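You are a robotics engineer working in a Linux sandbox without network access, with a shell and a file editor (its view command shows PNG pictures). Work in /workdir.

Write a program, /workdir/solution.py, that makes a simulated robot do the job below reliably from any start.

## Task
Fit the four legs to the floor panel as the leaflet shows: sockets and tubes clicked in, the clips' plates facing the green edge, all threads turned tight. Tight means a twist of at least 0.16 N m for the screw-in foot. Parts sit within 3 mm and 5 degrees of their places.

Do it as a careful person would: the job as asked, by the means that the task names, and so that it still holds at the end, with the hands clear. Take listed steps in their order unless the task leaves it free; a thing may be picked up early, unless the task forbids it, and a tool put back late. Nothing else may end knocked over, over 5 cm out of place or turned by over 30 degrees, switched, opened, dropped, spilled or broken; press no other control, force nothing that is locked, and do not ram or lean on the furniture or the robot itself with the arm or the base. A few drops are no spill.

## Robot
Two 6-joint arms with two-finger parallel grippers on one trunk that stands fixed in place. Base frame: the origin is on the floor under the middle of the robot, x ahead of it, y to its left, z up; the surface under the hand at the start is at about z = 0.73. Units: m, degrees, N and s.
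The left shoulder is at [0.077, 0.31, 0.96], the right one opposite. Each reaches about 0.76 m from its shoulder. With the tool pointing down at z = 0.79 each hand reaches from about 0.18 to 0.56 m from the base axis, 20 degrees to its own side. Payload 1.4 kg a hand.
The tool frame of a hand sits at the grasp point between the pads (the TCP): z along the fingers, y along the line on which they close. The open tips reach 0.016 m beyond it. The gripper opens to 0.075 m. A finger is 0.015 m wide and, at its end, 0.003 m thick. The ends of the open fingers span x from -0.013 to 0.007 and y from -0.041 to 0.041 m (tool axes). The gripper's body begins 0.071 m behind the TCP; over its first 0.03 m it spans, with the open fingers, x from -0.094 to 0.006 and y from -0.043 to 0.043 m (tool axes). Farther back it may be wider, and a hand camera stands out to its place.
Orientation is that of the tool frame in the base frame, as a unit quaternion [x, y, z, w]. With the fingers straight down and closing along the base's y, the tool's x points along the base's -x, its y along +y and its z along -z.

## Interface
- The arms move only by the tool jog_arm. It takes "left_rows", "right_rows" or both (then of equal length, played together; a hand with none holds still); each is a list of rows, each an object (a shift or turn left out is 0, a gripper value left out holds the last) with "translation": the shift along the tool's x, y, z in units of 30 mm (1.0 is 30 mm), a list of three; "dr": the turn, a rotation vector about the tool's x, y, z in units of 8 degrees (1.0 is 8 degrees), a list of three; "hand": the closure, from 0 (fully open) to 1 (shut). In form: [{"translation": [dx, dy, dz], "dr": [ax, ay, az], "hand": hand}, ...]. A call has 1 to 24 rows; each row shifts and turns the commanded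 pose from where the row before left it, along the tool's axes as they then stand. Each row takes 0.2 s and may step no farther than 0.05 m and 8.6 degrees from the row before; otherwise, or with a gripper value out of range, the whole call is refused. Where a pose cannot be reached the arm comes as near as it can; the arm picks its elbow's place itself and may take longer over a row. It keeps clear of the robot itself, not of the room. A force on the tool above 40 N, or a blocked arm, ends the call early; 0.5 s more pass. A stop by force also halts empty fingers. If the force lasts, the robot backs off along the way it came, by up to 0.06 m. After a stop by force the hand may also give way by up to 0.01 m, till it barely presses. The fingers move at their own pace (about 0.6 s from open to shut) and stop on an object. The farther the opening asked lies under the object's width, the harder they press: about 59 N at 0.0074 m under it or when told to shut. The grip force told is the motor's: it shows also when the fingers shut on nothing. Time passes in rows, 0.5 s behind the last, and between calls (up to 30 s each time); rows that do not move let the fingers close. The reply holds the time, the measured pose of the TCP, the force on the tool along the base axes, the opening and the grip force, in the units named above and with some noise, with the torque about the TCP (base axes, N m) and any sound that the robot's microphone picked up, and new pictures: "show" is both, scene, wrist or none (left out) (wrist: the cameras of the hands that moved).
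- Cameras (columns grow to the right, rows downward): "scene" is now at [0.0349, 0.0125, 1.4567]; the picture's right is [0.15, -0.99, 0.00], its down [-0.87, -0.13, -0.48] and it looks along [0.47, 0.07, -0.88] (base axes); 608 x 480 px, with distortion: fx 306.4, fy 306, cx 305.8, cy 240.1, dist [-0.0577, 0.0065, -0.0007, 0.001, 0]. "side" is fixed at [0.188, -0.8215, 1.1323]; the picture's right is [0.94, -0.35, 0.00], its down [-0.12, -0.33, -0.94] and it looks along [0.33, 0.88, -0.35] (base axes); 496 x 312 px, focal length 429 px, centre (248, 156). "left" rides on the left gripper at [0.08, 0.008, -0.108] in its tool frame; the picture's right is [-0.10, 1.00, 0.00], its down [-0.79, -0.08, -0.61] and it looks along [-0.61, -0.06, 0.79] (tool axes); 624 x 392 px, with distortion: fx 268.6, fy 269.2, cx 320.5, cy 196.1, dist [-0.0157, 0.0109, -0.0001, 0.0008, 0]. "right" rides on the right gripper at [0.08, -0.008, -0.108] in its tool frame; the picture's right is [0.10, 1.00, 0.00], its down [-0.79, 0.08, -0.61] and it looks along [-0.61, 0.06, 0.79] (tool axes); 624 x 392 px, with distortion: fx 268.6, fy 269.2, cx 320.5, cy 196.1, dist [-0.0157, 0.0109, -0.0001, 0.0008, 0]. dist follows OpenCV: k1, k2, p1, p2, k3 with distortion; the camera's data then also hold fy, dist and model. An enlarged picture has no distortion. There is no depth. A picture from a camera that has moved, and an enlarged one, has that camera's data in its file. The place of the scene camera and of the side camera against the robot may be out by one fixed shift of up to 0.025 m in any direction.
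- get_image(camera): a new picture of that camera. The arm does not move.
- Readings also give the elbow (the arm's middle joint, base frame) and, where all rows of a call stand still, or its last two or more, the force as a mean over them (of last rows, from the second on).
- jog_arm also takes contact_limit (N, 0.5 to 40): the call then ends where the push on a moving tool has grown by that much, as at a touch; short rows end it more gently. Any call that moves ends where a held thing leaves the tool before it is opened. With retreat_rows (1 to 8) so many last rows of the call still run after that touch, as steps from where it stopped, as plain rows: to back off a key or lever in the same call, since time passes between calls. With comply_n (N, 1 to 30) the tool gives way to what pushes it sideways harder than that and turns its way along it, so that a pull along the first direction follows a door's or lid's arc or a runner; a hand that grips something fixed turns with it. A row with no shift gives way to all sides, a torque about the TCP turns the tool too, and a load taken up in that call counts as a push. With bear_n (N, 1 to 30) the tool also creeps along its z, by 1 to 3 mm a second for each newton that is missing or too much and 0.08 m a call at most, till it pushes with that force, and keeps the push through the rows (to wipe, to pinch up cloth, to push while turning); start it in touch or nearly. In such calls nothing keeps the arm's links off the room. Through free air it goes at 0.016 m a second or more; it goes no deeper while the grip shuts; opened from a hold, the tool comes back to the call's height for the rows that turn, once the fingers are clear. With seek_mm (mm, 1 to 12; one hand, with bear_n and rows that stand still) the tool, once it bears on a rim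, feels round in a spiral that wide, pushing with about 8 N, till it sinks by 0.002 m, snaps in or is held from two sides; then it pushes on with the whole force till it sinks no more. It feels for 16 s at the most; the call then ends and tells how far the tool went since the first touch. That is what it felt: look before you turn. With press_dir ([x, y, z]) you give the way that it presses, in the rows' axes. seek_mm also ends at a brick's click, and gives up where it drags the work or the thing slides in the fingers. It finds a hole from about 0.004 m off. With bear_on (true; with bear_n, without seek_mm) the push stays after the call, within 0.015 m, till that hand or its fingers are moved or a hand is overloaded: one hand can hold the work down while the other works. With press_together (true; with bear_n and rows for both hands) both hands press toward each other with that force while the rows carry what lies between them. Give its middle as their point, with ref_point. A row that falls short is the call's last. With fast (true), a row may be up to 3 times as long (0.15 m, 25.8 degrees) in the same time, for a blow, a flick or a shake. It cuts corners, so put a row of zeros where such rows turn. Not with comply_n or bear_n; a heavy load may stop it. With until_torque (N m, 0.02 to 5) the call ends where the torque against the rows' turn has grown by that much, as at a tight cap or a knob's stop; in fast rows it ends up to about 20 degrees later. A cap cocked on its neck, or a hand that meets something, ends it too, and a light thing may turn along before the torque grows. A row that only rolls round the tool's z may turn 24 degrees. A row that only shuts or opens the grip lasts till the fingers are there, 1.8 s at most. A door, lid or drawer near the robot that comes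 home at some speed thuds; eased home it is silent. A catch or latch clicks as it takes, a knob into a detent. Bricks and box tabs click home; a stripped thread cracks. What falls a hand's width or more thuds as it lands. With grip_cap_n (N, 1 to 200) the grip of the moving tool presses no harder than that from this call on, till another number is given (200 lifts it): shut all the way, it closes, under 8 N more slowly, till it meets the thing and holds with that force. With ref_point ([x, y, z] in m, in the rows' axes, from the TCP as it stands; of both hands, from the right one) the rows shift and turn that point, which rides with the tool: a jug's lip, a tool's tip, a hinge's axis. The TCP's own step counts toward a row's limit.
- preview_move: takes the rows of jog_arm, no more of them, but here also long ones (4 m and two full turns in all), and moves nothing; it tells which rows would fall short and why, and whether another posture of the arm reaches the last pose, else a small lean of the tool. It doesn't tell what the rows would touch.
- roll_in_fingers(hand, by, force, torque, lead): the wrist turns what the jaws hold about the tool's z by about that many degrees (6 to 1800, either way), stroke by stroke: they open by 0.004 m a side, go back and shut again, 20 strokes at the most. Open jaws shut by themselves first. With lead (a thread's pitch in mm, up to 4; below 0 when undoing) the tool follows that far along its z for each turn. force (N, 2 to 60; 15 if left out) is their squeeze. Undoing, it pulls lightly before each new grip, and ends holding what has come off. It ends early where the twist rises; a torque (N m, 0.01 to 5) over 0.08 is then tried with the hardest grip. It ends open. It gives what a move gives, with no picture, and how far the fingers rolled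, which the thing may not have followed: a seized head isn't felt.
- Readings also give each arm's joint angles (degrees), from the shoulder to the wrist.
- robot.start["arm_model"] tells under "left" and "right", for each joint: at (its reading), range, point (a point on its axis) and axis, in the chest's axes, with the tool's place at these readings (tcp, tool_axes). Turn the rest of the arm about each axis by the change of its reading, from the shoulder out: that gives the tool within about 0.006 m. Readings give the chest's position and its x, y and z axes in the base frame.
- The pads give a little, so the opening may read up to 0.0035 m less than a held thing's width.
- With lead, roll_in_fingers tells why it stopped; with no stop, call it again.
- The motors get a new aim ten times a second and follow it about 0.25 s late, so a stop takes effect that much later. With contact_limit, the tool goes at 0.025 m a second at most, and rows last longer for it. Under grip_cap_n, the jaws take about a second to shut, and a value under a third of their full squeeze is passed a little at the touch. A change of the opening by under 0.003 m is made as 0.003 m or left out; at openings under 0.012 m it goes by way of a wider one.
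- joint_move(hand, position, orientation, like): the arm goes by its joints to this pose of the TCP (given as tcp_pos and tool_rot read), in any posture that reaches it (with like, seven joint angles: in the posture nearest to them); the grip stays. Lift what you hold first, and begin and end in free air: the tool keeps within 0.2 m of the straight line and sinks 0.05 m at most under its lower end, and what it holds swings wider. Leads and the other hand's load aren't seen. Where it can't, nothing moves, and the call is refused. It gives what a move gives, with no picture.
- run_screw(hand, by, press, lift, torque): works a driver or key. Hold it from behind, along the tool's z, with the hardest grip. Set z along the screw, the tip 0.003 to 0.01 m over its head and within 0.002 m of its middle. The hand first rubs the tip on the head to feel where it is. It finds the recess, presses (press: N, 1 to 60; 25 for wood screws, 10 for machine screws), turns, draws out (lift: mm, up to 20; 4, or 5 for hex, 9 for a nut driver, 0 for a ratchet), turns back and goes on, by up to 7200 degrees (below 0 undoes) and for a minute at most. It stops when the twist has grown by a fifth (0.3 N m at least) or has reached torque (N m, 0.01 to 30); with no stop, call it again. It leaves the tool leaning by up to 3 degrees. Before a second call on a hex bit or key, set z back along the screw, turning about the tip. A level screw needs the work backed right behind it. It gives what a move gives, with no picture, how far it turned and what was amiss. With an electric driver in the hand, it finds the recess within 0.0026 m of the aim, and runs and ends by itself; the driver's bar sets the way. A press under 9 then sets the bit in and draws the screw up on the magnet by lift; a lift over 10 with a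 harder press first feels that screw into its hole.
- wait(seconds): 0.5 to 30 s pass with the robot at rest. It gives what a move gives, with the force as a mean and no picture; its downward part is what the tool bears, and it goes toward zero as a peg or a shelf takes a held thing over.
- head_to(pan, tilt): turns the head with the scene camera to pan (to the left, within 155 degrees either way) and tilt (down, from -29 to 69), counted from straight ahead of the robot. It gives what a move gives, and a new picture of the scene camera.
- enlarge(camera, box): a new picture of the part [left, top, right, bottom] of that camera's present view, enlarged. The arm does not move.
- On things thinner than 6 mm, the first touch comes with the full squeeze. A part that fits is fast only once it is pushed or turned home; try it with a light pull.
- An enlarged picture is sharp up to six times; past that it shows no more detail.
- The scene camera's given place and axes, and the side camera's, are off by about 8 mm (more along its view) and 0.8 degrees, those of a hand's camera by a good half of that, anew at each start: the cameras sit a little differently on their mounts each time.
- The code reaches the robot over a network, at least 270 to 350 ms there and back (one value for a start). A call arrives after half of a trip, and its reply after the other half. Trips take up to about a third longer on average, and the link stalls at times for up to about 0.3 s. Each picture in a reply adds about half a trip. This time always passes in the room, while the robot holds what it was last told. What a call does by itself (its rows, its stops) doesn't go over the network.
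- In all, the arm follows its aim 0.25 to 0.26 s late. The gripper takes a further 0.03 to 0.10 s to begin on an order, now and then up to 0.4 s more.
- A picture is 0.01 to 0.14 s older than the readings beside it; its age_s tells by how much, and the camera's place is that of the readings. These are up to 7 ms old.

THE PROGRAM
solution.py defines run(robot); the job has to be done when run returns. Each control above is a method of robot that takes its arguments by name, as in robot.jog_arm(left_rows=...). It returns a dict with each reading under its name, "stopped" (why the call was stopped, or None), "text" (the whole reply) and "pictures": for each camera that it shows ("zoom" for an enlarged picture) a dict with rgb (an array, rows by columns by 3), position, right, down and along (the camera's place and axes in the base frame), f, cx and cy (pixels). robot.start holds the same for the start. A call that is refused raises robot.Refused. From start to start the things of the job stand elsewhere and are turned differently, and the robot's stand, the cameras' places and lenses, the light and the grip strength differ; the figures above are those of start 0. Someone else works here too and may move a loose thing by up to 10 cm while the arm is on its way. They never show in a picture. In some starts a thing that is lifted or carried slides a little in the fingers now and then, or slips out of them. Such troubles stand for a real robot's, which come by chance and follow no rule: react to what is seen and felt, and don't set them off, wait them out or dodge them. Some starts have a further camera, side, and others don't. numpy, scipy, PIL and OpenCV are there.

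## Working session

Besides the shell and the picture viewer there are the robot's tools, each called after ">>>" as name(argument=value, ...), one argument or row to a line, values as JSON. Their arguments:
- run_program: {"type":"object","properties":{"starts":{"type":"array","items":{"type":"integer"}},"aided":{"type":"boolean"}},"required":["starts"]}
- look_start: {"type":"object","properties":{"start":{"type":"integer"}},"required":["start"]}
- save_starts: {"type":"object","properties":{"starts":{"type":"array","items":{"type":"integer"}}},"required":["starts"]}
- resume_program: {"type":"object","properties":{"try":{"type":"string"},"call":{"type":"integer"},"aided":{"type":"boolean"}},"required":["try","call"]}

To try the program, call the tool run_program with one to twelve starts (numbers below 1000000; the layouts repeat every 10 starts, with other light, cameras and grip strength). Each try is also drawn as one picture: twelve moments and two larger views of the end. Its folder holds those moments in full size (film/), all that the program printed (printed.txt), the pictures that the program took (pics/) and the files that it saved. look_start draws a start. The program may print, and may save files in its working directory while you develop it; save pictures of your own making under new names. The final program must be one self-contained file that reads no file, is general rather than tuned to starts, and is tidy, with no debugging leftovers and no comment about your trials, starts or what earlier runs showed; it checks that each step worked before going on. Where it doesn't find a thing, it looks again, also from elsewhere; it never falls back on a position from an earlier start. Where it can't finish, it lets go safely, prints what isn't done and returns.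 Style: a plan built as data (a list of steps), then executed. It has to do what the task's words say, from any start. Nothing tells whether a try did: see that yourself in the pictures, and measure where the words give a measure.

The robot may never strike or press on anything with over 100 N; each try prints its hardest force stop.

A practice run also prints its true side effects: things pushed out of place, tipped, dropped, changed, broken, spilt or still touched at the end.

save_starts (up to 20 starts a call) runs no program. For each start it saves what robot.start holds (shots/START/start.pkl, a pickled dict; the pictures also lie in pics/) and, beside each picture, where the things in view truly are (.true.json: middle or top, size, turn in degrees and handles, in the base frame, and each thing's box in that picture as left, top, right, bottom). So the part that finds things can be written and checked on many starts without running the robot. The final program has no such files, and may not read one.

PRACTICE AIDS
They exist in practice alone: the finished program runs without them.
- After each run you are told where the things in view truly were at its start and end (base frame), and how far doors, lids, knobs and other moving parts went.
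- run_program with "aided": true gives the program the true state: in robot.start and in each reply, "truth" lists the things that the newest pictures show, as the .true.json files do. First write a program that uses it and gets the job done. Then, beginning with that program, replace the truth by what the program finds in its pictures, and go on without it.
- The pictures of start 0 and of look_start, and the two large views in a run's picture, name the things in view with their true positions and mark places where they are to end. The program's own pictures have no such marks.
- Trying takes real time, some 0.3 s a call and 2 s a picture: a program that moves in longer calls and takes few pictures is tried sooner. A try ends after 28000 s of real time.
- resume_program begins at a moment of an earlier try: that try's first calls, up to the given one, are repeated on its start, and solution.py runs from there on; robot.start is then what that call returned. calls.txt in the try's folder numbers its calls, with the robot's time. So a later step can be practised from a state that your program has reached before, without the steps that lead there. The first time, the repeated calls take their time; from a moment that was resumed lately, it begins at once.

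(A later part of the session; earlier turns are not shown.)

```bash
cd /workdir && cat src/a_base.py src/d_world.py
```

```text
import contextlib
import copy
import itertools
import re
from dataclasses import dataclass

import cv2
import numpy as np
from scipy import ndimage
from scipy.spatial.transform import Rotation

# --------------------------------------------------------------------------------------
# Poses (4 x 4 matrices; metres and radians)
# --------------------------------------------------------------------------------------

DEG = np.pi / 180
MM = 1e-3
EX, EY, EZ = np.eye(3)
norm = np.linalg.norm


def unit(v):
    v = np.asarray(v, float)
    return v / np.maximum(norm(v, axis=-1, keepdims=True), 1e-12)


def rot(vector):
    return Rotation.from_rotvec(vector).as_matrix()


def rotvec(matrix):
    return Rotation.from_matrix(matrix).as_rotvec()


def pose(R=np.eye(3), p=np.zeros(3)):
    R, p = np.asarray(R, float), np.asarray(p, float)
    T = np.zeros(np.broadcast_shapes(R.shape[:-2], p.shape[:-1]) + (4, 4))
    T[..., :3, :3], T[..., :3, 3], T[..., 3, 3] = R, p, 1
    return T


def shift(x=0.0, y=0.0, z=0.0):
    return pose(p=(x, y, z))


def inverse(T):
    Rt = np.swapaxes(T[..., :3, :3], -1, -2)
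    return pose(Rt, -(Rt @ T[..., :3, 3:])[..., 0])


def apply(T, points):
    points = np.asarray(points, float)
    if points.ndim == 1:
        return T[..., :3, :3] @ points + T[..., :3, 3]
    return points @ np.swapaxes(T[..., :3, :3], -1, -2) + T[..., None, :3, 3]


def nudged(T, step):
    """T after a small shift and turn (six numbers) in its own axes."""
    return T @ pose(rot(step[3:]), step[:3])


def between(A, B):
    """The shift and turn, in A's axes, that lead from pose A to pose B."""
    D = inverse(A) @ B
    return np.concatenate([D[..., :3, 3], rotvec(D[..., :3, :3])], -1)


def angle(u, v):
    return np.arccos(np.clip(np.sum(unit(u) * unit(v), -1), -1, 1))


def swing(u, v):
    """The shortest rotation that turns direction u into direction v."""
    axis = np.cross(u, v)
    if norm(axis) < 1e-9:
        axis = np.cross(u, EX if abs(unit(u)[0]) < 0.9 else EY)
    return rot(unit(axis) * angle(u, v))


def wrap(a):
    return (a + np.pi) % (2 * np.pi) - np.pi


def heading(azimuth):
    return np.stack([np.cos(azimuth), np.sin(azimuth), np.zeros(np.shape(azimuth))], -1)


# --------------------------------------------------------------------------------------
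# Arm kinematics
# --------------------------------------------------------------------------------------

SIDES = ("left", "right")
MIRROR = {"left": -1.0, "right": 1.0}
ARM_BASE = {"left": np.array([0.06, 0.3, 0.96]), "right": np.array([0.06, -0.3, 0.96])}
LINKS = np.array([[0.02, 0, 0], [0, 0, 0.264], [-0.06, 0, 0.245],
                  [0, 0, 0.075], [0, 0, 0], [0.044, 0, 0.1653]])
JOINT_AXES = np.array([EZ, EY, EY, EY, EX, EZ])
JOINT_LOW = np.array([-140, -88, 14, -88, -88, -118]) * DEG
JOINT_HIGH = np.array([140, 118, 175, 88, 88, 118]) * DEG


def chain(side, q):
    """Joint points, joint axes and the tool pose for joint angles q (..., 6)."""
    q = np.asarray(q, float)
    R = np.broadcast_to(np.eye(3), q.shape[:-1] + (3, 3))
    p = np.broadcast_to(ARM_BASE[side], q.shape[:-1] + (3,))
    points, axes = [], []
    for i, axis in enumerate(JOINT_AXES):
        points.append(p)
        axes.append(R @ axis)
        c, s = np.cos(q[..., i, None, None]), np.sin(q[..., i, None, None])
        R = R @ (c * np.eye(3) + s * np.cross(np.eye(3), axis) + (1 - c) * np.outer(axis, axis))
        p = p + R @ LINKS[i]
    return np.stack(points, -2), np.stack(axes, -2), pose(R, p)


def forward(side, q):
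    return chain(side, q)[2]


def jacobian(side, q):
    """Base-frame shift of the TCP and turn of the tool for each joint (..., 6, 6)."""
    points, axes, T = chain(side, q)
    return np.swapaxes(np.concatenate([np.cross(axes, T[..., None, :3, 3] - points), axes], -1), -1, -2)


def solve_joints(side, T):
    """Joint angles for tool poses T, and the room left to a joint's end or the arm's full stretch (< 0: none)."""
    R = T[..., :3, :3]
    wrist = T[..., :3, 3] - R @ LINKS[5] - ARM_BASE[side]
    q1 = np.arctan2(wrist[..., 1], wrist[..., 0])
    out, across = heading(q1), heading(q1 + np.pi / 2)
    q5 = -np.arcsin(np.clip(np.sum(R[..., 2] * across, -1), -1, 1))
    pitch = np.pi - np.arctan2(np.sum(R[..., 2] * out, -1), -R[..., 2, 2])
    q6 = np.arctan2(np.sum(R[..., 0] * across, -1), np.sum(R[..., 1] * across, -1))
    r = np.hypot(wrist[..., 0], wrist[..., 1]) - LINKS[0, 0] - LINKS[3, 2] * np.sin(pitch)
    h = wrist[..., 2] - LINKS[3, 2] * np.cos(pitch)
    upper, fore = norm(LINKS[1]), norm(LINKS[2])
    bend = np.arccos(np.clip((r * r + h * h - upper ** 2 - fore ** 2) / (2 * upper * fore), -1, 1))
    q2 = np.arctan2(r, h) - np.arctan2(fore * np.sin(bend), upper + fore * np.cos(bend))
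    q3 = bend + np.arctan2(-LINKS[2, 0], LINKS[2, 2])
    q = np.stack([q1, q2, q3, pitch - q2 - q3, q5, q6], -1)
    room = np.minimum(q - JOINT_LOW, JOINT_HIGH - q).min(-1)
    return q, np.minimum(room, (upper + fore - np.hypot(r, h)) / fore)


def tool_axes(azimuth, lean):
    """Tool axes with level jaws, the fingers leaning from straight down toward the azimuth."""
    return rot(EZ * azimuth) @ rot(EY * (np.pi - lean))


# --------------------------------------------------------------------------------------
# Keeping clear: the hand and arm as balls, the bench as boxes
# --------------------------------------------------------------------------------------

OPEN = 0.075
PAD = np.array([-3, 0, 6]) * MM                     # the point between the pads that a part's axis is put on
LENS = np.array([80, 0, -108]) * MM                 # about where the hand's camera is
FINGER_BALLS = np.array([(x, r, z, r) for z, r, xs in (
    (14.5, 1.5, (-4.5, 0, 5)), (7, 2, (-10, -3, 4.5)), (-3, 2.5, (-18, -7, 4.5)), (-14, 3.5, (-25, -11, 4)),
    (-28, 6, (-33, -16, 2)), (-44, 11, (-48, -26, -3)), (-58, 12, (-80, -56, -30, -4))) for x in xs]) * MM
HAND_BALLS = np.array([(x, y, -84, 20) for x in (-76, -44, -12) for y in (-30, 0, 30)]
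                      + [(-44, 0, -120, 33), (-44, 0, -165, 36), (15, 0, -130, 13), (40, 0, -130, 13),
                         (65, 0, -128, 14), (89, -8, -122, 16), (89, 8, -122, 16)]) * MM
PART_BALLS = {kind: np.array(balls) * MM for kind, balls in {
    "socket": [(0, 0, 8, 29)], "tube": [(0, 0, z, 19) for z in (12, 36, 60, 84)],
    "foot": [(0, 0, 7, 26), (0, 0, -14, 12)], "clip": [(0, 0, 9, 23), (-24, 0, 9, 23)]}.items()}


def hand_balls(width):
    finger = FINGER_BALLS + [0, width / 2, 0, 0]
    return np.concatenate([finger, finger * [1, -1, 1, 1], HAND_BALLS])


def hand_pieces(width):
    """The fingers and the gripper's body as convex pieces in the tool's frame."""
    cuts = [corners((x0, x1), (0, thick), (z,)) * MM + EY * width / 2
            for z, x0, x1, thick in ((16, -6, 6.5, 2.5), (-13, -28, 7.5, 7), (-45, -52, 8, 22), (-66, -94, 8, 22))]
    finger = [np.concatenate(pair) for pair in zip(cuts, cuts[1:])]
    return finger + [piece * [1, -1, 1] for piece in finger] + [corners((-96, 8), (-60, 60), (-100, -60)) * MM]


def link_balls(joints):
    """Balls along the upper arm, forearm and wrist, from the joints' points (..., 6, 3)."""
    spans = ((1, 2, (0.35, 0.7, 1.0), 0.055), (2, 3, (0.25, 0.5, 0.75, 1.0), 0.045), (3, 4, (0.5,), 0.042))
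    centres = [joints[..., a, :] * (1 - t) + joints[..., b, :] * t for a, b, ts, _ in spans for t in ts]
    return np.stack(centres, -2), np.array([radius for _, _, ts, radius in spans for _ in ts])


def slab(x0, x1, y0, y1, top, bottom=0.68):
    low, high = np.array([x0, y0, bottom]), np.array([x1, y1, top])
    return pose(p=(low + high) / 2), (high - low) / 2


LEAFLET = (shift(0.212, 0.13, TABLE_TOP) @ pose(rot(EY * 27 * DEG)) @ shift(0.05, 0, 0.185), np.array([0.05, 0.27, 0.125]))
TOOL_STAND = (slab(0.224, 0.29, -0.361, -0.183, 0.795), slab(0.222, 0.276, -0.25, -0.206, 0.957),
              slab(0.239, 0.271, -0.327, -0.295, 0.927))
ROBOT_BODY = (slab(-0.17, 0.172, -0.45, 0.45, 0.86, 0.78), slab(-0.05, 0.05, -0.05, 0.05, 1.6))


@dataclass(frozen=True)
class Seat:
    """How a kind of part goes onto a leg."""
    height: float                                   # of the part's origin when it is pushed in
    tip: float                                      # z of its leading end
    depth: float                                    # how far it slides in
    carrier: str                                    # the part that it goes onto


SEATS = {"socket": Seat(0.757, -0.011, 0.011, None), "tube": Seat(0.761, 0.0, 0.022, "socket"),
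         "clip": Seat(0.783, 0.0, 0.073, "tube"), "foot": Seat(0.865, -0.022, 0.013, "tube")}
ORDER = [(kind, leg) for kind in SEATS for leg in range(4) if kind != "clip" or LEG_PLACES[leg, 0] < 0]
LAST_LEG = ORDER[-1][1]
THREAD_PITCH, THREAD_TURN = 3 * MM, 1095 * DEG      # from where the foot drops in to its stop


@dataclass(eq=False)
class Part:
    kind: str
    pose: np.ndarray
    state: str = "loose"                            # loose, held, placed (on its leg, not yet home) or fitted
    leg: int = None
    shifted: bool = False                           # whether it has been set down where there is room round it
    turned: float = 0.0                             # how far a foot has been screwed in

    @property
    def shape(self):
        return (SHAPES if self.leg is None else MOUNTED)[self.kind]

    @property
    def middle(self):
        return apply(self.pose, self.shape.middle)

    @property
    def pieces(self):
        return [apply(self.pose, piece) for piece in self.shape.pieces]


class Bench:
    """What stands round the robot, in the board's frame."""

    def __init__(self, base):
        self.parts = []
        self.panel = np.eye(4)
        self.base = base                            # the pose of the robot's base
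        self.berth = 0.0                            # extra room to be given to the legs

    def move_panel(self, T):
        for part in self.parts:
            if part.leg is not None:
                part.pose = T @ inverse(self.panel) @ part.pose
        self.panel = T

    def seat(self, kind, leg):
        return self.panel @ shift(*LEG_PLACES[leg], SEATS[kind].height)

    def on_leg(self, kind, leg):
        return next((part for part in self.parts if part.kind == kind and part.leg == leg), None)

    def loose(self, kind):
        return [part for part in self.parts if part.kind == kind and part.state == "loose"]

    def ahead(self, kind, berth=0.0):
        """The bench as it will be when only the last part of this kind is left to fit."""
        bench = copy.copy(self)
        bench.berth = berth
        bench.parts = [part for part in self.parts if part.state == "loose"]
        bench.parts += [Part(k, self.seat(k, leg), "fitted", leg) for k, leg in ORDER[:ORDER.index((kind, LAST_LEG))]]
        return bench

    def fitted(self, kind, leg):
        part = self.on_leg(kind, leg)
        return part is not None and part.state == "fitted"

    def askew(self, clip):
        """How far a clip on its leg is turned from facing the green edge."""
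        x = self.panel[:3, :3].T @ clip.pose[:3, 0]
        return np.arctan2(x[1], x[0])

    def looks_home(self, part, askew):
        highest = SEATS[part.kind].height + (-4.5 if part.kind == "foot" else 3) * MM
        return part.pose[2, 3] < highest and (part.kind != "clip" or abs(self.askew(part)) < askew)

    def missing(self, kind):
        """How many parts of this kind are not accounted for."""
        return sum(k == kind for k, _ in ORDER) - sum(part.kind == kind for part in self.parts)

    def on_panel(self, point):
        x, y, _ = apply(inverse(self.panel), point)
        return PANEL[0] < x < PANEL[1] and PANEL[2] < y < PANEL[3]

    def gap(self, centres, radii, skip=(), most=0.06, woodwork=True):
        """The least gap between each set of balls (..., balls, 3) and everything but the skipped parts."""
        shape = centres.shape[:-1]
        centres, radii = centres.reshape(-1, 3), np.broadcast_to(radii, shape).ravel()
        gap = np.full(len(centres), most)
        low = np.flatnonzero(centres[:, 2] - radii < 0.885 + most)
        panel, panel_half = slab(*PANEL)
        floor = [slab(*block) for block in (TABLE, BOARD, *RACKS)] + [(self.panel @ panel, panel_half)]
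        lowest = low[centres[low, 2] - radii[low] < RACKS[:, 4].max() + most]
        tall = [LEAFLET, *TOOL_STAND] + [(self.base @ T, half) for T, half in ROBOT_BODY]
        for boxes, chosen, margin in ((floor if woodwork else [], lowest, 0), (tall, slice(None), 0.008)):
            for T, half in boxes:
                a, b, c = abs(T[:3, :3].T @ (centres[chosen] - T[:3, 3]).T) - half[:, None]
                outside = np.sqrt(np.maximum(a, 0) ** 2 + np.maximum(b, 0) ** 2 + np.maximum(c, 0) ** 2)
                inside = np.minimum(np.maximum(np.maximum(a, b), c), 0)
                gap[chosen] = np.minimum(gap[chosen], outside + inside - radii[chosen] - margin)
        x, y, z = centres[low].T
        for part in self.parts:
            if part.state != "held" and part not in skip:
                px, py, pz = part.middle
                wide = radii + self.berth if self.berth and part.leg is not None else radii
                near = low[(x - px) ** 2 + (y - py) ** 2 + (z - pz) ** 2 < (part.shape.radius + most + wide[low]) ** 2]
                if len(near):
                    gap[near] = np.minimum(gap[near], part.shape.distance(apply(inverse(part.pose), centres[near])) - wide[near])
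        return gap.reshape(shape).min(-1)
```

```bash
cd /workdir && cat src/h_work.py src/i_main.py
```

```text
# --------------------------------------------------------------------------------------
# Handling the parts
# --------------------------------------------------------------------------------------

SECOND_TRIES = np.array([(0, 0), (0, 0), (1.5, 0), (-1.5, 0), (0, 1.5), (0, -1.5),       # offsets at a hole
                         (2.2, 2.2), (-2.2, -2.2), (2.2, -2.2), (-2.2, 2.2)]) * MM
FIRMEST_PUSH = 37.0                                 # N
FREE_TURN = THREAD_TURN - 130 * DEG                 # so far a foot is turned in long strokes
MOST_ADRIFT = 45                                    # calls after which an arm is parked to make its aim exact again
TIGHT = 0.55                                        # N m: well over what is asked, well under what turns the panel


def stand_off(cell, arm, part, tool, opening):
    """Brings the open hand before a part and looks at it. Returns whether the part is where it was thought to be."""
    if arm.adrift > MOST_ADRIFT:
        cell.park(arm)
    cell.travel_to(arm, tool @ shift(0, 0, -STAND_OFF), opening=min(opening, OPEN), show=True)
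    cell.fix(arm, part.leg)
    before = part.pose
    if cell.sight(arm, part):
        return True
    if part.leg is not None:
        raise Trouble(f"the {part.kind} is not on leg {part.leg + 1} as it should be")
    if part.pose is before:
        cell.bench.parts.remove(part)
        cell.search(cell.wrist_view(arm))
        if cell.bench.missing(part.kind) > 0:
            raise Trouble(f"a {part.kind} is no longer where it was")
    return False


def reach_in(arm, tool, opening):
    """Brings the open fingers round a part. Where they catch on something, they go back and try again."""
    arm.opening = min(opening, OPEN)
    for _ in range(3):
        arm.glide(tool @ shift(0, 0, -0.03))
        arm.settle(tool @ shift(0, 0, -0.03), within=1.2 * MM)
        arm.glide(tool, 0.008)
        if arm.settle(tool, tries=1) < 4.5 * MM:
            return
    raise Trouble(f"the {arm.side} hand does not get where it should")


def check_width(arm, part, grasp):
    if abs(arm.width - grasp.width) > 3.2 * MM:
        raise Trouble(f"the fingers have not shut on the {part.kind} as they should")


def take(cell, arm, part, grasp):
    """Grips a part, and lifts it if it is loose. Returns False, with nothing touched, if the plan no longer fits."""
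    bench, loose = cell.bench, part.leg is None
    options = Options(bench, part.kind, part.pose, [grasp], [arm], part, seated=not loose, step=5)
    hold = inverse(part.pose) @ options.best()[2]

    def entry():
        costs, chosen = weigh_entries(bench, arm, (part.pose @ hold)[None], grasp.width, part, options.lift, 2 * MM)
        room, offset, _ = ENTRIES[chosen[0]]
        return part.pose @ hold @ offset, grasp.width + 2 * room, np.isfinite(costs[0])

    if not stand_off(cell, arm, part, *entry()[:2]):
        return False
    tool, opening, clear = entry()
    if not clear:
        return False
    reach_in(arm, tool, opening)
    left_over = mismatch(inverse(hold), inverse(arm.tool) @ part.pose, PAD)
    arm.grasp(0)
    check_width(arm, part, grasp)
    arm.held, arm.grip = part, turned_about(inverse(hold), PAD, left_over * [1, 0, 1, 0, 1, 0])
    if loose:
        part.state = "held"
        arm.rise(options.lift, rest=0)
    return True


def let_go(cell, arm):
    """Opens the fingers and draws them back."""
    part = arm.held
    arm.relax()
    room = ENTRIES[weigh_entries(cell.bench, arm, arm.tool[None], arm.width, part, 0.0, 2 * MM)[1][0]][0]
    if part.leg is None:
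        part.pose, part.state = arm.tool @ arm.grip, "loose"
    arm.held = None
    arm.grasp(min(arm.width + 2 * room + MM, OPEN))
    arm.draw_back(STAND_OFF, rest=0)


def hover(cell, arm, place, height, leg=None):
    """Carries the held part to a height over its place and looks. Returns how the part is spun about its axis there."""
    kind = arm.held.kind
    for _ in range(3):
        grasp = Grasp(inverse(arm.grip), arm.width)
        tool = Options(cell.bench, kind, place, [grasp], [arm], seated=leg is not None, step=5).best()[2]
        spin = inverse(place) @ tool @ arm.grip
        cell.travel_to(arm, shift(0, 0, height) @ tool, show=True)
        slid = cell.look_in_hand(arm)
        cell.fix(arm, leg)
        if slid < 0.008:
            break
    return spin


def set_down(cell, arm, place):
    """Sets the held part down on a flat top."""
    part, spin = arm.held, hover(cell, arm, place, 0.025)
    tool = place @ spin @ inverse(arm.grip)
    arm.glide(shift(0, 0, 0.006) @ tool, 0.008)
    arm.settle(shift(0, 0, 0.006) @ tool)
    arm.bear(shift(0, 0, -0.001) @ tool, apply(arm.grip, part.shape.middle), 1.0)
    let_go(cell, arm)
    part.pose = shift(*(part.middle - apply(place, part.shape.middle))[:2]) @ place @ spin
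    part.shifted = True


def insert(cell, arm, leg):
    """Puts the held part on its leg, as far as it slides in freely, and keeps hold of it."""
    bench, part = cell.bench, arm.held
    seat = SEATS[part.kind]
    arm.clicked = False
    for offset in SECOND_TRIES:
        spin = hover(cell, arm, bench.seat(part.kind, leg), seat.depth + HOVER, leg)

        def tool(height):
            return shift(*offset, height) @ bench.seat(part.kind, leg) @ spin @ inverse(arm.grip)

        arm.glide(tool(seat.depth + 0.006), 0.008, rest=0)
        arm.settle(tool(seat.depth - MM), apply(arm.grip, EZ * seat.tip), 0.8 * MM, above=0.006, tries=4)
        cell.look_in_hand(arm)
        cell.fix(arm, leg)
        tip = apply(arm.grip, EZ * seat.tip)
        arm.settle(tool(seat.depth - MM), tip, 0.6 * MM, above=0.006, tries=5)
        arm.lower(tip, seat.height + seat.tip + seat.depth - 0.004)
        first = min(seat.depth, 0.022)
        arm.bear(tool(seat.depth - first), tip, 4.0)
        if apply(arm.tool, tip)[2] - seat.tip - seat.height < seat.depth - 0.65 * first:
            if first < seat.depth:
                arm.bear(tool(0), tip, 2.0)
            if apply(arm.tool, tip)[2] - seat.tip - seat.height < 0.008:
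                part.pose, part.state, part.leg = bench.seat(part.kind, leg) @ spin, "placed", leg
                return
        arm.bear(tool(seat.depth + 0.015), tip, 0.0)
    raise Trouble(f"the {part.kind} does not go onto leg {leg + 1}")


def carry_out(cell, move, leg):
    if take(cell, move.arm, move.part, move.grasp):
        if move.place is None:
            insert(cell, move.arm, leg)
        else:
            set_down(cell, move.arm, move.place)


def bring(cell, kind, leg, dither):
    """Sees to it that a part of this kind is on the leg. Returns it, and the arm that still holds it, if any."""
    for count in range(8):
        part = cell.bench.on_leg(kind, leg)
        if part:
            return part, next((arm for arm in cell.arms.values() if arm.held is part), None)
        cell.sweep(kind)
        carry_out(cell, plan_next(cell, kind, leg, dither + max(0, count - 2)), leg)
    raise Trouble(f"no {kind} has got to leg {leg + 1}")


def take_on_leg(cell, part, dither):
    """Grips a part that is on its leg, with the arm and grasp that suit best for bringing it home."""
    bench, grasps = cell.bench, PLATE_PINCHES if part.kind == "clip" else GRASPS[part.kind]
    for _ in range(3):
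        now, home = (Options(bench, part.kind, place, grasps, list(cell.arms.values()), part, seated=True)
                     for place in (part.pose, bench.seat(part.kind, part.leg)))
        arm, grasp, _ = now.best((cell.random.uniform(0, dither, now.cost.shape) + 8 * np.isinf(home.cost))[..., None])
        if take(cell, arm, part, grasp):
            return arm
    raise Trouble(f"no hand has room to grip the {part.kind} on leg {part.leg + 1}")


# --------------------------------------------------------------------------------------
# The steps of the leaflet
# --------------------------------------------------------------------------------------

def press_home(arm):
    """Pushes the held part down in short pushes, each harder than the last, till it clicks."""
    part = arm.held
    tip = apply(arm.grip, EZ * SEATS[part.kind].tip)
    give = abs(arm.bearing(tip) / STIFFNESS).max()
    steady, firmest = min(12.0, 7 * DEG / give), min(FIRMEST_PUSH, MOST_DEFLECTION / give)
    try:
        arm.push(tip, np.linspace(4, steady, 4))
        for force in np.linspace(steady, firmest, int((firmest - steady) / 3) + 2)[1:]:
            if not arm.clicked:
                with contextlib.suppress(Blocked):
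                    arm.push(tip, [force, force, steady, steady])
    except Hemmed as trouble:
        print(f"While pressing a {part.kind} home: {trouble}.")
    finally:
        if arm.clicked:
            part.state = "fitted"
    arm.push(tip, np.linspace(steady * arm.load.any(), 0, 3))


def click_in(cell, kind, leg, dither):
    part, arm = bring(cell, kind, leg, dither)
    if arm:
        if arm.clicked or firmest_push(arm.side, arm.q) > 20:
            press_home(arm)
        let_go(cell, arm)
    if part.state != "fitted":
        arm = take_on_leg(cell, part, dither)
        arm.clicked = False
        press_home(arm)
        let_go(cell, arm)
    if part.state != "fitted":
        raise Trouble(f"the {kind} on leg {leg + 1} has not clicked")
    part.pose = cell.bench.seat(kind, leg)


def slide_on(cell, kind, leg, dither):
    """Slides a clip down its tube and turns its plate toward the green edge."""
    bench = cell.bench
    clip, arm = bring(cell, kind, leg, dither)
    if arm:
        let_go(cell, arm)
        cell.fix(arm, leg)
        if not cell.sight(arm, clip):
            raise Trouble(f"the clip is not on leg {leg + 1} as it should be")
    for _ in range(4):
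        if bench.looks_home(clip, 2.5 * DEG):
            clip.state = "fitted"
            return
        arm = take_on_leg(cell, clip, dither)
        turn_clip(cell, arm)
        let_go(cell, arm)
    raise Trouble(f"the clip on leg {leg + 1} does not face the green edge")


def turn_clip(cell, arm):
    """Turns a clip, held by its plate, about its tube toward the green edge, as far as the hand can go."""
    bench, clip = cell.bench, arm.held
    clip.pose = arm.tool @ arm.grip
    askew = bench.askew(clip)
    poses = bench.seat("clip", clip.leg) @ pose(rot(np.linspace(askew, 0, int(abs(askew) / (4 * DEG)) + 2)[1:, None] * EZ))
    tools = poses @ inverse(arm.grip)
    clear = np.isfinite(weigh_entries(bench, arm, tools, arm.width, clip, 0.0)[0])
    count = int(np.append(clear, False).argmin())
    if count:
        arm.follow(arm.model.joints(tools[:count])[0])
        clip.pose = poses[count - 1]


def screw_in(cell, kind, leg, dither):
    """Turns a foot into its tube, stroke by stroke; long strokes at first, then short steps till the twist is felt."""
    bench = cell.bench
    foot, arm = bring(cell, kind, leg, dither)
    if arm:
        let_go(cell, arm)
    arm, grasp, first, last = plan_strokes(cell, foot, dither)
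    opening = grasp.width + 0.014

    def tool(spin, turned):
        sunk = THREAD_PITCH * min(turned, THREAD_TURN) / (2 * np.pi)
        return bench.seat(kind, leg) @ pose(rot(EZ * spin), -EZ * sunk) @ grasp.tool

    def arc(start, end, screwing):
        spins = np.linspace(start, end, int(abs(end - start) / (7.5 * DEG)) + 2)[1:]
        return arm.model.joints(np.array([tool(spin, foot.turned + screwing * (start - spin)) for spin in spins]))[0]

    spin = (first + last) / 2
    stand_off(cell, arm, foot, tool(spin, foot.turned), opening)
    seen = (SEATS[kind].height - foot.pose[2, 3]) / THREAD_PITCH * 2 * np.pi
    foot.turned = np.clip(foot.turned, seen - 240 * DEG, max(seen, 0) + 240 * DEG)
    reach_in(arm, tool(spin, foot.turned), opening)
    arm.held, twist, stopped_at = foot, 0.0, -np.inf
    while foot.turned < THREAD_TURN + 540 * DEG:
        arm.grasp(0, 25 if foot.turned < FREE_TURN - (first - last) else 40)
        check_width(arm, foot, grasp)
        while spin > last + DEG and twist < TIGHT:
            step = min(spin - last, 3 * DEG if twist > 0.15 else np.clip(FREE_TURN - foot.turned, 10 * DEG, 60 * DEG))
            arm.follow(arc(spin, spin - step, True))
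            spin, foot.turned = spin - step, foot.turned + step
            twist = arm.twist()
        if twist >= TIGHT:
            if foot.turned - stopped_at < 20 * DEG:     # it has stopped at the same place with a fresh grip
                foot.pose, foot.state = tool(0, THREAD_TURN) @ inverse(grasp.tool), "fitted"
                let_go(cell, arm)
                return
            twist, stopped_at = TIGHT / 2, foot.turned
            arm.relax()
        arm.grasp(opening)
        arm.follow(arc(spin, first, False))
        spin = first
    raise Trouble(f"the foot on leg {leg + 1} does not get tight")


# --------------------------------------------------------------------------------------
# The plan and its execution
# --------------------------------------------------------------------------------------

MOST_TRIES = 8                                      # at one step


def set_up(cell, dither):
    cell.find_board()
    cell.survey()
    for arm in reversed(cell.arms.values()):
        cell.calibrate(arm)


def make_room(cell, dither):
    for _ in range(6):
        move = plan_making_room(cell)
        if move is None:
            return
        carry_out(cell, move, None)


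def inspect(cell, dither):
    cell.survey()


def clear_hand(cell, arm):
    """After a failure: sets down or lets go of what the hand holds, and draws the hand back."""
    part = arm.held
    if part and part.state == "held" and arm.width > 0.012:
        arm.relax()
        arm.rise(max(0.9 - arm.tool[2, 3], 0))
        cell.look_in_hand(arm)
        set_down(cell, arm, plan_rest(cell, arm))
    elif abs(arm.goal - park_joints(arm.side)).max() > DEG:
        arm.relax()
        arm.held = None
        if part and part.state == "held":
            cell.bench.parts.remove(part)
        if arm.opening == 0:
            arm.grasp(min(max(arm.width, 0.035) + 0.014, OPEN))
        arm.draw_back(STAND_OFF)


def put_down_anywhere(cell, arm):
    """Lowers what the hand holds till it touches something, and opens."""
    part, arm.held = arm.held, None
    if part in cell.bench.parts and part.state == "held":
        cell.bench.parts.remove(part)
        with contextlib.suppress(Trouble):
            arm.rise(min(0, BOARD_TOP + 0.012 - arm.tool[2, 3]), contact_limit=8)
    arm.grasp(min(arm.width + 0.014, OPEN))
    arm.draw_back(STAND_OFF)


def recover(cell):
    """Empties and parks both hands."""
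    for arm in sorted(cell.arms.values(), key=lambda arm: -abs(arm.goal - park_joints(arm.side)).max()):
        for way_out in (clear_hand, clear_hand, put_down_anywhere):
            try:
                way_out(cell, arm)
                cell.park(arm)
                break
            except (Trouble, cell.robot.Refused) as trouble:
                print(f"While clearing the {arm.side} hand: {trouble}.")


@dataclass
class Step:
    text: str
    action: callable
    part: tuple = ()                                # the kind and the leg, in a step that fits a part
    passed: bool = False
    tries: int = 0

    def done(self, cell):
        return cell.bench is not None and cell.bench.fitted(*self.part) if self.part else self.passed


def make_plan():
    def steps(action, kind, words):
        return [Step(words.format(leg + 1), action, (k, leg)) for k, leg in ORDER if k == kind]

    return [Step("find the kit and learn where the hands are", set_up),
            *steps(click_in, "socket", "click in the socket of leg {}"),
            Step("move parts that the legs would hem in", make_room),
            *steps(click_in, "tube", "click in the tube of leg {}"),
            *steps(slide_on, "clip", "slide a clip onto leg {}, its plate toward the green edge"),
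            *steps(screw_in, "foot", "screw in the foot of leg {} till it is tight"),
            Step("park the hands and inspect the work", inspect)]


def execute(cell, plan):
    """Does the first step that is not done, again and again; after a failure the bench is surveyed anew."""
    unsure = False
    while True:
        step = next((step for step in plan if not step.done(cell)), None)
        if step is None or step.tries >= MOST_TRIES:
            return
        try:
            if unsure and plan[0].passed:
                cell.survey()
            else:
                plan[-1].passed = False
                step.action(cell, *step.part, dither=1.5 * max(0, step.tries - 1))
                step.passed, step.tries = True, step.tries + 1
            unsure = False
        except (Trouble, cell.robot.Refused) as trouble:
            print(f"While trying to {step.text}: {trouble}.")
            step.tries, unsure = step.tries + 1, True
            if cell.bench:
                recover(cell)


def run(robot):
    cell, plan = Cell(robot), make_plan()
    try:
        execute(cell, plan)
    finally:
        if cell.bench:
            recover(cell)
        left = [step.text for step in plan if not step.done(cell)]
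        print("Not done: " + "; ".join(left) + "." if left else "All four legs are fitted.")
```

```bash
cd /workdir && cat src/f_move.py; cat dry.py
```

```text
# --------------------------------------------------------------------------------------
# Getting about and looking
# --------------------------------------------------------------------------------------

def park_joints(side):
    azimuth = -MIRROR[side] * 80 * DEG
    return solve_joints(side, pose(tool_axes(azimuth, 10 * DEG), ARM_BASE[side] + heading(azimuth) * 0.28 + EZ * 0.04))[0]


HEAD_LOOKS = ((0, 58), (14, 52), (-14, 64))         # pan, tilt


def gap_between(centres, radii, others, other_radii):
    gaps = norm(centres[..., :, None, :] - others[..., None, :, :], axis=-1) - radii[:, None] - other_radii
    return gaps.min((-1, -2))


class Cell:
    """The robot at its bench: both arms, the head's camera and what is known of the parts."""

    def __init__(self, robot):
        self.robot = robot
        self.arms = {side: Arm(robot, side, np.eye(4)) for side in SIDES}
        self.bench = None
        self.head_frame = None                      # the base frame in the board's frame, as the head's camera has it
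        self.random = np.random.default_rng(0)

    def other(self, arm):
        return self.arms[SIDES[arm.side == SIDES[0]]]

    # ---- ways through free air

    def _way(self, arm, corners_, width):
        """Samples a path through joint angles; returns them, the gap at each and the motion between them."""
        path = [corners_[0][None]]
        for a, b in zip(corners_, corners_[1:]):
            path.append(np.linspace(a, b, int(abs(b - a).max() / (5 * DEG)) + 3)[1:])
        path = np.concatenate(path)
        centres, radii = arm.balls(path, width)
        gaps = self.bench.gap(centres, radii)
        others, other_radii = self.other(arm).balls(self.other(arm).q)
        if norm(centres[:, -10:, None] - others[-10:], axis=-1).min() < 0.45:
            gaps = np.minimum(gaps, gap_between(centres, radii, others, other_radii))
        return path, gaps, norm(np.diff(centres, axis=0), axis=-1).max(1)

    def route(self, arm, q, width):
        """The quickest clear path to joint angles q, in rows that are the shorter the closer things are."""
        def raised(joints):
            T = arm.model.tool(joints)
            inward = unit((apply(arm.model.base, ARM_BASE[arm.side]) - T[:3, 3]) * [1, 1, 0])
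            moves = [EZ * 0.05, EZ * 0.11, EZ * 0.05 + inward * 0.04, EZ * 0.12 + inward * 0.07, -T[:3, 2] * 0.07]
            options, room = arm.model.joints(pose(p=np.array(moves)) @ T)
            return [[]] + [[option] for option in options[room > 3 * DEG]]

        ups, downs = raised(arm.goal), raised(q)
        high = np.array([(arm.goal[0] + q[0]) / 2, 5 * DEG, 85 * DEG, 55 * DEG, 0, (arm.goal[5] + q[5]) / 2])
        rounds = [[[]], [a + b for a, b in zip(ups[1:], downs[1:])], [a + b for a in ups for b in downs],
                  [a + [high] + b for a in ups for b in downs]]
        best = (np.inf, None, None, 0)
        for vias in rounds:
            for via in vias:
                path, gaps, moves = self._way(arm, [arm.goal, *via, q], width)
                travelled = np.concatenate([[0], np.cumsum(moves)])
                needed = np.minimum(np.minimum(gaps[0] + 0.25 * travelled, gaps[-1] + 0.25 * (travelled[-1] - travelled)), 0.02)
                lack = max(0, (needed - 3 * MM - gaps).max())
                times = np.concatenate([[0], np.cumsum(moves / np.clip(np.minimum(gaps[1:], gaps[:-1]), 0.012, 0.055))])
                cost = times[-1] + 3000 * lack
                if cost < best[0] and (lack == 0 or gaps[1:-1].min() > min(gaps[0], gaps[-1], 6 * MM) - MM):
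                    best = (cost, path, times, lack)
            if best[1] is not None and best[3] == 0:
                break
        _, path, times, _ = best
        if path is None:
            raise Trouble(f"no clear way for the {arm.side} arm")
        ticks = np.linspace(0, times[-1], int(times[-1]) + 2)
        ticks = np.concatenate([ticks[1:-1], [ticks[-1] - 0.3 * ticks[1]], ticks[-1:]])
        return np.stack([np.interp(ticks, times, column) for column in path.T], 1)

    def travel(self, arm, q, opening=None, **options):
        if abs(q - arm.goal).max() > 20 * DEG:
            arm.model.local = np.eye(4)
        if opening is not None and opening < arm.width - 0.01 and self.bench.gap(*arm.balls(arm.q, opening)) > 0.01:
            arm.grasp(opening)
        path = self.route(arm, q, None if opening is None else max(arm.width, opening))
        arm.opening = arm.opening if opening is None else opening
        arm.follow(path, **options)

    def travel_to(self, arm, T, **options):
        self.park(self.other(arm))
        q, room = arm.model.joints(T)
        if room < 0:
            raise Trouble(f"the {arm.side} arm cannot reach that far")
        self.travel(arm, q, **options)

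    def park(self, arm):
        q = park_joints(arm.side)
        if abs(arm.goal - q).max() > DEG:
            self.travel(arm, q, rest=0)
        if arm.adrift:
            arm.jump(q)

    # ---- the hands' cameras

    def hide_hand(self, view, arm):
        """Hides the hand that carries the view's camera."""
        tool = view.camera @ inverse(arm.model.lens())
        view.hide([apply(tool, piece) for piece in hand_pieces(arm.width)], int(view.focal[0] / 130) + 1)
        return view

    def hide_parts(self, view, keep=(), within=np.inf):
        """Hides the parts that are within so far of the camera, but for those to keep."""
        for part in self.bench.parts:
            ahead = (part.middle - view.eye) @ view.camera[:3, 2]
            if part not in keep and ahead > 0.05 and norm(part.middle - view.eye) < within:
                view.hide(part.pieces, int(view.focal[0] * (3 if part.state == "held" else 1.5) * MM / ahead) + 1)
        return view

    def wrist_view(self, arm):
        if arm.picture is None:
            arm.send([arm.aim] * 2, show=True)
        if arm.held and arm.held.state == "held":
            arm.held.pose = arm.tool @ arm.grip
        return self.hide_hand(View(arm.picture, arm.model.camera(arm.q)), arm)

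    def close_view(self, arm, part):
        """An enlarged picture of a part from the hand's camera."""
        view = self.wrist_view(arm)
        pixels = view.project(apply(part.pose, part.shape.points))
        low, high = pixels.min(0), pixels.max(0)
        half = view.size * np.clip(((high - low) / view.size).max() * 1.5, 1 / 6, 1) / 2
        middle = np.clip((low + high) / 2, half, view.size - half)
        box = np.round(np.concatenate([middle - half, middle + half])).astype(int).tolist()
        return self.hide_hand(View(self.robot.enlarge(camera=arm.side, box=box)["pictures"]["zoom"], view.camera), arm)

    def fix_mount(self, arm):
        """Finds the camera's true place on the hand from the outline of the open fingers."""
        view = View(arm.picture, arm.model.mount)
        fits = [fit(Fingers(arm.width), view, pose(p=view.camera[:3, 2] * depth), spread(0.005, 0.45), (16, 10, 6, 3, 2),
                    pivot=view.eye, in_pixels=True, expected=np.eye(4)) for depth in (0, -0.008, 0.008)]
        best = max(fits, key=lambda found: found.edges.support)
        if best.edges.support > 0.72:
            arm.model.learn_mount(inverse(best.pose) @ arm.model.mount, spread(0.4 * MM, 3.0))
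        return best.edges.support > 0.72

    def fix(self, arm, leg=None):
        """Corrects where the hand is from the woodwork in its picture, and from what stands on the given leg.

        Returns whether that worked.
        """
        bench, view = self.bench, self.wrist_view(arm)
        pivot = apply(arm.tool, EZ * 0.04)
        doubt = arm.model.doubt(arm.q, pivot)
        size = np.sqrt(np.trace(doubt[:3, :3])) + 0.15 * np.sqrt(np.trace(doubt[3:, 3:]))
        standing = [part for part in bench.parts if part.leg == leg and part.state == "fitted" and part.kind in ("socket", "tube")]
        landmarks = []
        if standing:
            own_view = self.hide_parts(view.copy(), standing, norm(standing[0].middle - view.eye) + 0.01)
            landmarks = [(own_view, LEG if len(standing) > 1 else SHAPES["socket"], shift(*LEG_PLACES[leg], PANEL_TOP))]
        self.hide_parts(view)
        near, wide = (8, 5, 3, 2), (16, 12, 8, 5, 3, 2)
        for far_off, play, reaches in ((size > 0.012, 0.5 * MM, wide if size > 0.005 else near), (False, 4 * MM, wide), (True, 4 * MM, wide)):
            trial = view.copy()
            if far_off:
                doubt = doubt + spread(0.007, 1)
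                search_camera(trial, bench.panel, pivot, np.sqrt(doubt[0, 0]), np.sqrt(doubt[3, 3]) / DEG)
            panel, covariance, fixed, top = locate_camera(trial, bench.panel, pivot, 4 * doubt + spread(0.002, 0.5), play, reaches, landmarks)
            hits = np.concatenate([fixed.hit, top.hit])
            enough = hits.sum() > 30 or (hits.sum() > 11 and hits.mean() > 0.8 and reaches is near)
            if enough and all(len(edges.hit) < 25 or edges.support > 0.45 for edges in (fixed, top)):
                arm.model.learn(arm.q, trial.camera, pivot, covariance)
                bench.move_panel(panel)
                return True
        return False

    def sight(self, arm, part):
        """Finds a part's exact pose with the hand's camera. Returns whether it is about where it was thought to be."""
        loose, view = part.leg is None, self.close_view(arm, part)
        carriers = [self.bench.on_leg(kind, part.leg) for kind in ("socket", "tube") if not loose]
        self.hide_parts(view, [part, *carriers], norm(part.middle - view.eye))
        if not loose and len(Edges(view, part.shape, part.pose, MM).hit) < 35:      # hidden by what is above it
            return True
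        if loose:
            doubt = spread([0.003, 0.003, 0.002], [3, 3, 10])
            steps = [(x, y, 0, 0, 0, turn * DEG) for x, y, turn in corners((-0.007, 0, 0.007), (-0.007, 0, 0.007), (-12, 0, 12))]
        else:
            doubt = spread([0.0015, 0.0015, 0.003], [2, 2, 6])
            steps = [(0, 0, z, 0, 0, turn * DEG) for z in (-0.006, 0, 0.006) for turn in range(-24, 25, 12)]
        found = fit_widely(part.shape, view, part.pose, doubt, apply(part.pose, part.shape.middle * loose), steps, 0.7)
        if part.kind == "tube" and loose:
            found = right_way_round(view, found, doubt)
        if found.edges.support < 0.45:
            return False
        slide = rested(part.shape, found.pose, view.eye, self.bench.panel) @ inverse(found.pose)
        if loose and 1.5 * MM < norm(slide[:3, 3]) < 7 * MM:     # it does lie on the woodwork, so the hand is that far off
            found.pose, arm.model.local = slide @ found.pose, slide @ arm.model.local
        change, part.pose = mismatch(part.pose, found.pose, part.middle), found.pose
        return norm(change[:3]) < 0.009 and norm(change[3:]) < 12 * DEG

    def look_in_hand(self, arm):
        """Finds how the held part lies in the fingers. Returns how far its leading end has shifted."""
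        part, before = arm.held, arm.grip
        view = self.close_view(arm, part)
        self.hide_parts(view, [part], norm(part.middle - view.eye))
        view.camera, doubt = arm.model.lens(), spread([0.003, 0.001, 0.003], [1.5, 5, 3])
        slides = [(x, 0, z, 0, turn * DEG, 0) for x, z, turn in corners((-0.006, 0, 0.006), (-0.006, 0, 0.006), range(-24, 25, 12))]
        if part.kind == "tube" and angle(apply(inverse(before), view.eye) - part.shape.middle, -EZ) < 22 * DEG:
            found = fit(part.shape, view, before, doubt / 4, CLOSE_REACHES, PAD)    # its closed end does not show a tilt
        else:
            found = fit_widely(part.shape, view, before, doubt, PAD, slides, 0.8)
        if part.kind == "tube":
            found = right_way_round(view, found, doubt)
        if found.edges.support < 0.4:
            raise Trouble(f"the {part.kind} is not to be made out in the fingers")
        arm.grip = found.pose
        tip = EZ * SEATS[part.kind].tip
        return norm(apply(arm.grip, tip) - apply(before, tip))

    def look_down(self, arm, x, y, lean=0, turn=0, tilt=0, reach=None):
        """Holds the open hand over the bench, toward the place x, y, and takes a picture. Returns whether it can."""
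        shoulder = apply(arm.model.base, ARM_BASE[arm.side])
        toward, m = np.array([x, y]) - shoulder[:2], -MIRROR[arm.side]
        azimuth = np.arctan2(toward[1], toward[0])
        axes = tool_axes(azimuth, lean * DEG) @ rot(EX * m * tilt * DEG) @ rot(EZ * m * turn * DEG)
        place = shoulder + heading(azimuth) * (reach or np.clip(norm(toward), 0.3, 0.45)) - EZ * 0.025
        if arm.model.joints(pose(axes, place))[1] < 2 * DEG:
            return False
        self.travel_to(arm, pose(axes, place), opening=OPEN, show=True, rest=3)
        return True

    def calibrate(self, arm):
        """Shows the board to the hand's camera from several postures."""
        mounted = False
        for y, reach, lean, turn, tilt in ((0.2, 0.37, 0, 0, 0), (0.05, 0.42, 5, -60, 20), (0.25, 0.40, 5, 60, -15),
                                           (0.05, 0.48, 25, 0, 0), (0.3, 0.36, -10, -20, 10), (0.15, 0.4, 0, 30, 0)):
            if (not mounted or len(arm.model.fixes) < 4) and self.look_down(arm, 0, -MIRROR[arm.side] * y, lean, turn, tilt, reach):
                mounted = mounted or self.fix_mount(arm)
                self.fix(arm)
        if len(arm.model.fixes) < 2:
            raise Trouble(f"the {arm.side} hand's camera cannot make out the board")
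        self.bench.base = nudged(arm.model.base, arm.model.x[:6])

    # ---- the head's camera

    def find_board(self):
        for side, arm in self.arms.items():
            arm.jump(park_joints(side))
        for pan, tilt in HEAD_LOOKS:
            picture = self.robot.head_to(pan=pan, tilt=tilt)["pictures"]["scene"]
            view = View(picture, stated_camera(picture))
            board = search_board(view)
            if board is None:
                continue
            view.camera = inverse(board) @ view.camera
            if locate_camera(view, np.eye(4), EZ * 0.75, spread(0.02, 2), 0.002, (5, 3, 2))[2].support > 0.35:
                self.head_frame = view.camera @ inverse(stated_camera(picture))
                board = inverse(self.head_frame)
                base = inverse(pose(rot(EZ * np.arctan2(board[1, 0], board[0, 0])), apply(board, EZ * 0.75) * [1, 1, 0]))
                self.bench = Bench(base)
                for arm in self.arms.values():
                    arm.model.base = base
                return
        raise Trouble("the kit's board is not to be seen")

    def head_view(self, pan, tilt):
        """A sharp view of the whole bench, put together from enlarged pictures; it also tells where the panel lies."""
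        bench, picture = self.bench, self.robot.head_to(pan=pan, tilt=tilt)["pictures"]["scene"]
        overview = View(picture, self.head_frame @ stated_camera(picture))
        locate_camera(overview, bench.panel, EZ * 0.75, spread(0.008, 1), 0.002, (6, 4, 3, 2))
        zone = overview.project(corners((TABLE[0], 0.235), TABLE[2:4], (TABLE_TOP, 0.775)))
        low, high = np.maximum(zone.min(0), 0), np.minimum(zone.max(0), overview.size)
        size = overview.size / 4.8
        xs, ys = (np.linspace(a, b - n, int(np.ceil((b - a - 8) / (n - 8)))) for a, b, n in zip(low, high, size))
        boxes = [np.round([x, y, x + size[0], y + size[1]]).astype(int).tolist() for x, y in itertools.product(xs, ys)]
        view = stitched(overview, [self.robot.enlarge(camera="scene", box=box)["pictures"]["zoom"] for box in boxes])
        for start in (bench.panel, search_panel(view)):
            trial = self.hide_parts(view.copy())
            panel, _, fixed, top = locate_camera(trial, start, EZ * 0.75, spread(0.004, 0.4), 0.006, (18, 10, 6, 3, 2))
            if min(fixed.support, top.support) > 0.45:
                bench.move_panel(panel)
                return view.copy(camera=trial.camera)
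        raise Trouble("the panel is not to be made out")

    # ---- taking stock

    def check_legs(self, view):
        """Sees what is on each leg, save for sockets and tubes that have clicked in."""
        bench, finder = self.bench, Finder(view.copy(), self.bench.panel)
        for kind, leg in reversed(ORDER):
            part, carrier = bench.on_leg(kind, leg), SEATS[kind].carrier
            if (carrier is None or bench.fitted(carrier, leg)) and not (kind in ("socket", "tube") and bench.fitted(kind, leg)):
                guess = finder.seated(kind, bench.seat(kind, leg))
                if guess.score > (0.45 if part else 0.6):
                    if part is None:
                        part = Part(kind, guess.pose, "placed", leg)
                        bench.parts.append(part)
                    part.pose = guess.pose
                    part.state = part.state if bench.looks_home(part, 3 * DEG) else "placed"
                elif part and part.state != "fitted":
                    bench.parts.remove(part)
            if bench.on_leg(kind, leg):
                finder.claim(SHAPES[kind], bench.on_leg(kind, leg).pose)

    def search(self, view, last_seen=()):
        """Adds the parts that are missing and show in the view, looking first where some were last seen."""
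        finder = Finder(view, self.bench.panel)
        for part in self.bench.parts:
            if (part.middle - view.eye) @ view.camera[:3, 2] > 0.05:
                finder.claim(part.shape, part.pose)
        for guess in sorted(finder.search([Guess(part.kind, part.pose, False) for part in last_seen]), key=lambda g: -g.score):
            if self.bench.missing(guess.kind) > 0:
                self.bench.parts.append(Part(guess.kind, guess.pose))

    def survey(self):
        """Takes stock of the bench anew with the head's camera, turning the head for what is missing."""
        bench, seen = self.bench, False
        last_seen = [part for part in bench.parts if part.state == "loose"]
        for arm in self.arms.values():
            self.park(arm)
        for pan, tilt in HEAD_LOOKS:
            if not seen or any(bench.missing(kind) > 0 for kind in SEATS):
                try:
                    view = self.head_view(pan, tilt)
                except Trouble:
                    continue
                if not seen:
                    bench.parts = [part for part in bench.parts if part.state != "loose"]
                    self.check_legs(view)
                self.search(view, () if seen else last_seen)
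                seen = True
        if not seen:
            raise Trouble("the panel is not to be made out")
        for part in sorted(last_seen, key=lambda part: not part.shifted):   # out of the head's sight, till a hand looks
            if bench.missing(part.kind) > 0 and all(norm(part.middle - other.middle) > 0.028 for other in bench.parts):
                bench.parts.append(part)

    def sweep(self, kind):
        """Looks for a missing part from close by, with the hands' cameras."""
        for arm, y, (x, lean) in itertools.product(self.arms.values(), (0.08, 0.28, 0.48), ((-0.2, -15), (0.05, 5))):
            if not self.bench.loose(kind) and self.look_down(arm, x, -MIRROR[arm.side] * y, lean):
                self.fix(arm)
                self.search(self.wrist_view(arm))


# dry.py from to [-v]: the whole program on random layouts with ideal sight and motion
from dev import *
import time,types,traceback,io
src()
LAY=pickle.load(open('data/layouts.pkl','rb')); V='-v' in sys.argv
def layout(rng):
    stand=PANELS[rng.integers(10)]; base=shift(-stand[0],-stand[1],0); parts=[]
    for kind in ['clip']*2+['socket','tube','foot']*4:
        S=SHAPES[kind]
        while True:
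            tilt=rng.choice({'socket':[0,0,0,26,26],'tube':[90]*12+[0],'foot':[0]*8+[63,63,180],'clip':[0]}[kind])
            R=rot(EZ*rng.uniform(0,7))@rot(EY*tilt*DEG)
            x=rng.uniform(-.187,.187); y=rng.uniform(.03,.44) if kind in('socket','clip') else -rng.uniform(-.06,.47 if rng.random()<.9 else .54)
            if not .18<min(norm((apply(base,ARM_BASE[s]))[:2]-[x,y]) for s in SIDES)<.64: continue
            T=pose(R,[x,y,0]-R@S.middle); P=apply(T,S.points); g=ground(P,np.eye(4),-2*MM)
            if np.ptp(g)>0 or g[0]==PANEL_TOP: continue
            if kind=='socket' and tilt==0: pass
            T=shift(0,0,g[0]-P[:,2].min())@T; p=Part(kind,T)
            if Bench(base).gap(apply(T,S.points),np.zeros(1),woodwork=False)<0: continue
            if all(b.shape.distance(apply(inverse(b.pose)@T,S.points)).min()>rng.choice([2,15,20,20])*MM for b in parts): parts.append(p); break
    return base,parts
class Refused(Exception): pass
def make(seed):
    rng=np.random.default_rng(seed); base,parts=layout(rng); c=Cell.__new__(Cell); c.arms={}; c.robot=types.SimpleNamespace(Refused=Refused); c.rng=rng
    for side in SIDES:
        a=Arm.__new__(Arm); a.side=side; a.model=Calibration(side,base,np.eye(4)); a.model.x[:12]=np.clip(rng.normal(size=12),-1.6,1.6)*Calibration.PRIOR[:12]*.8
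        a.held=a.grip=None; a.width=a.opening=OPEN; a.q=park_joints(side); a._rest_at(a.q,0); a.lag=USUAL_LAG.copy(); a.clicked=False; a.cell=c; c.arms[side]=a
    c.bench=Bench(base); c.bench.parts=parts; c.random=np.random.default_rng(0); c.takes=0; c.worst=1
    return c
def send(a,aims,openings=None,show=False,**k):
    a.q=a.goal.copy(); a.aim=aims[-1]; a.opening=a.opening if openings is None else openings[-1]
    a.width=a.opening if a.opening>0 else a.want
    if a.load.any() and a.held and a.held.leg is not None: a.clicked=True
Arm.send=send; Arm.want=0.0465
def jump(a,q): a.q=q.copy(); a._rest_at(q,0)
Arm.jump=jump; Arm._learn_lag=lambda *a:None
Arm.twist=lambda a:1.0*(a.held.turned>THREAD_TURN)
Cell.fix=lambda *a:True; Cell.sweep=lambda *a:None
def survey(c):
    for arm in c.arms.values(): c.park(arm)
Cell.survey=survey
def sight(c,arm,part):
    if part.leg is None: part.pose=turned_about(part.pose,part.middle,c.rng.normal(size=6)*[.001,.001,0,0,0,.02])
    elif part.kind=='foot': part.turned=FREE_TURN; part.pose=shift(0,0,-.008)@c.bench.seat('foot',part.leg)
    return True
Cell.sight=sight
def look(c,arm):
    if arm.fresh: arm.grip=turned_about(arm.grip,PAD,c.rng.normal(size=6)*[.0012,0,.0012,0,.03,.01]); arm.fresh=False
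    return 0.0
Cell.look_in_hand=look
_take=take
def take(c,arm,part,grasp):
    arm.want=grasp.width; arm.fresh=True; c.takes+=1
    if V: print('  take',part.kind,(part.middle*1e3).round(),'t%d'%round(angle(part.pose[:3,2],EZ)/DEG),arm.side,'h%d lean %d'%(round(apply(grasp.tool,PAD)[2]*1e3),round(grasp.lean/DEG)))
    ok=_take(c,arm,part,grasp)
    if V and not ok: print('  REPLAN')
    return ok
_ps=plan_strokes
def plan_strokes(*a):
    r=_ps(*a); r[0].want=r[1].width; return r
_rec=recover
def recover(c):
    e=sys.exc_info()[1]
    if e is not None: c.troubles.append('%s<%s'%(str(e)[:34],'<'.join([f.name for f in traceback.extract_tb(e.__traceback__)[::-1]][1:4])))
    _rec(c)
def inspect(c,dither):
    survey(c)
    if not c.turned:
        c.turned=True; clip=c.bench.on_leg('clip',c.rng.integers(2,4)); clip.pose=clip.pose@pose(rot(EZ*c.rng.choice([-1,1])*c.rng.uniform(4,18)*DEG)); clip.state='placed'
def go(seed):
    c=make(seed); c.troubles=[]; c.turned=False; plan=make_plan(); plan[0].passed=True
    with contextlib.redirect_stdout(sys.stdout if V else io.StringIO()): execute(c,plan)
    return c,[i for i,s in enumerate(plan) if not s.done(c)]
if __name__=='__main__':
    import collections
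    seeds=range(int(sys.argv[1]),int(sys.argv[2])) if ',' not in sys.argv[1] else map(int,sys.argv[1].strip(',').split(','))
    for seed in seeds:
        t=time.time(); c,left=go(seed)
        print(seed,'FAIL step %d'%left[0] if left else 'ok','takes',c.takes,'%.0fs'%(time.time()-t),dict(collections.Counter(c.troubles)) or '',flush=True)
```

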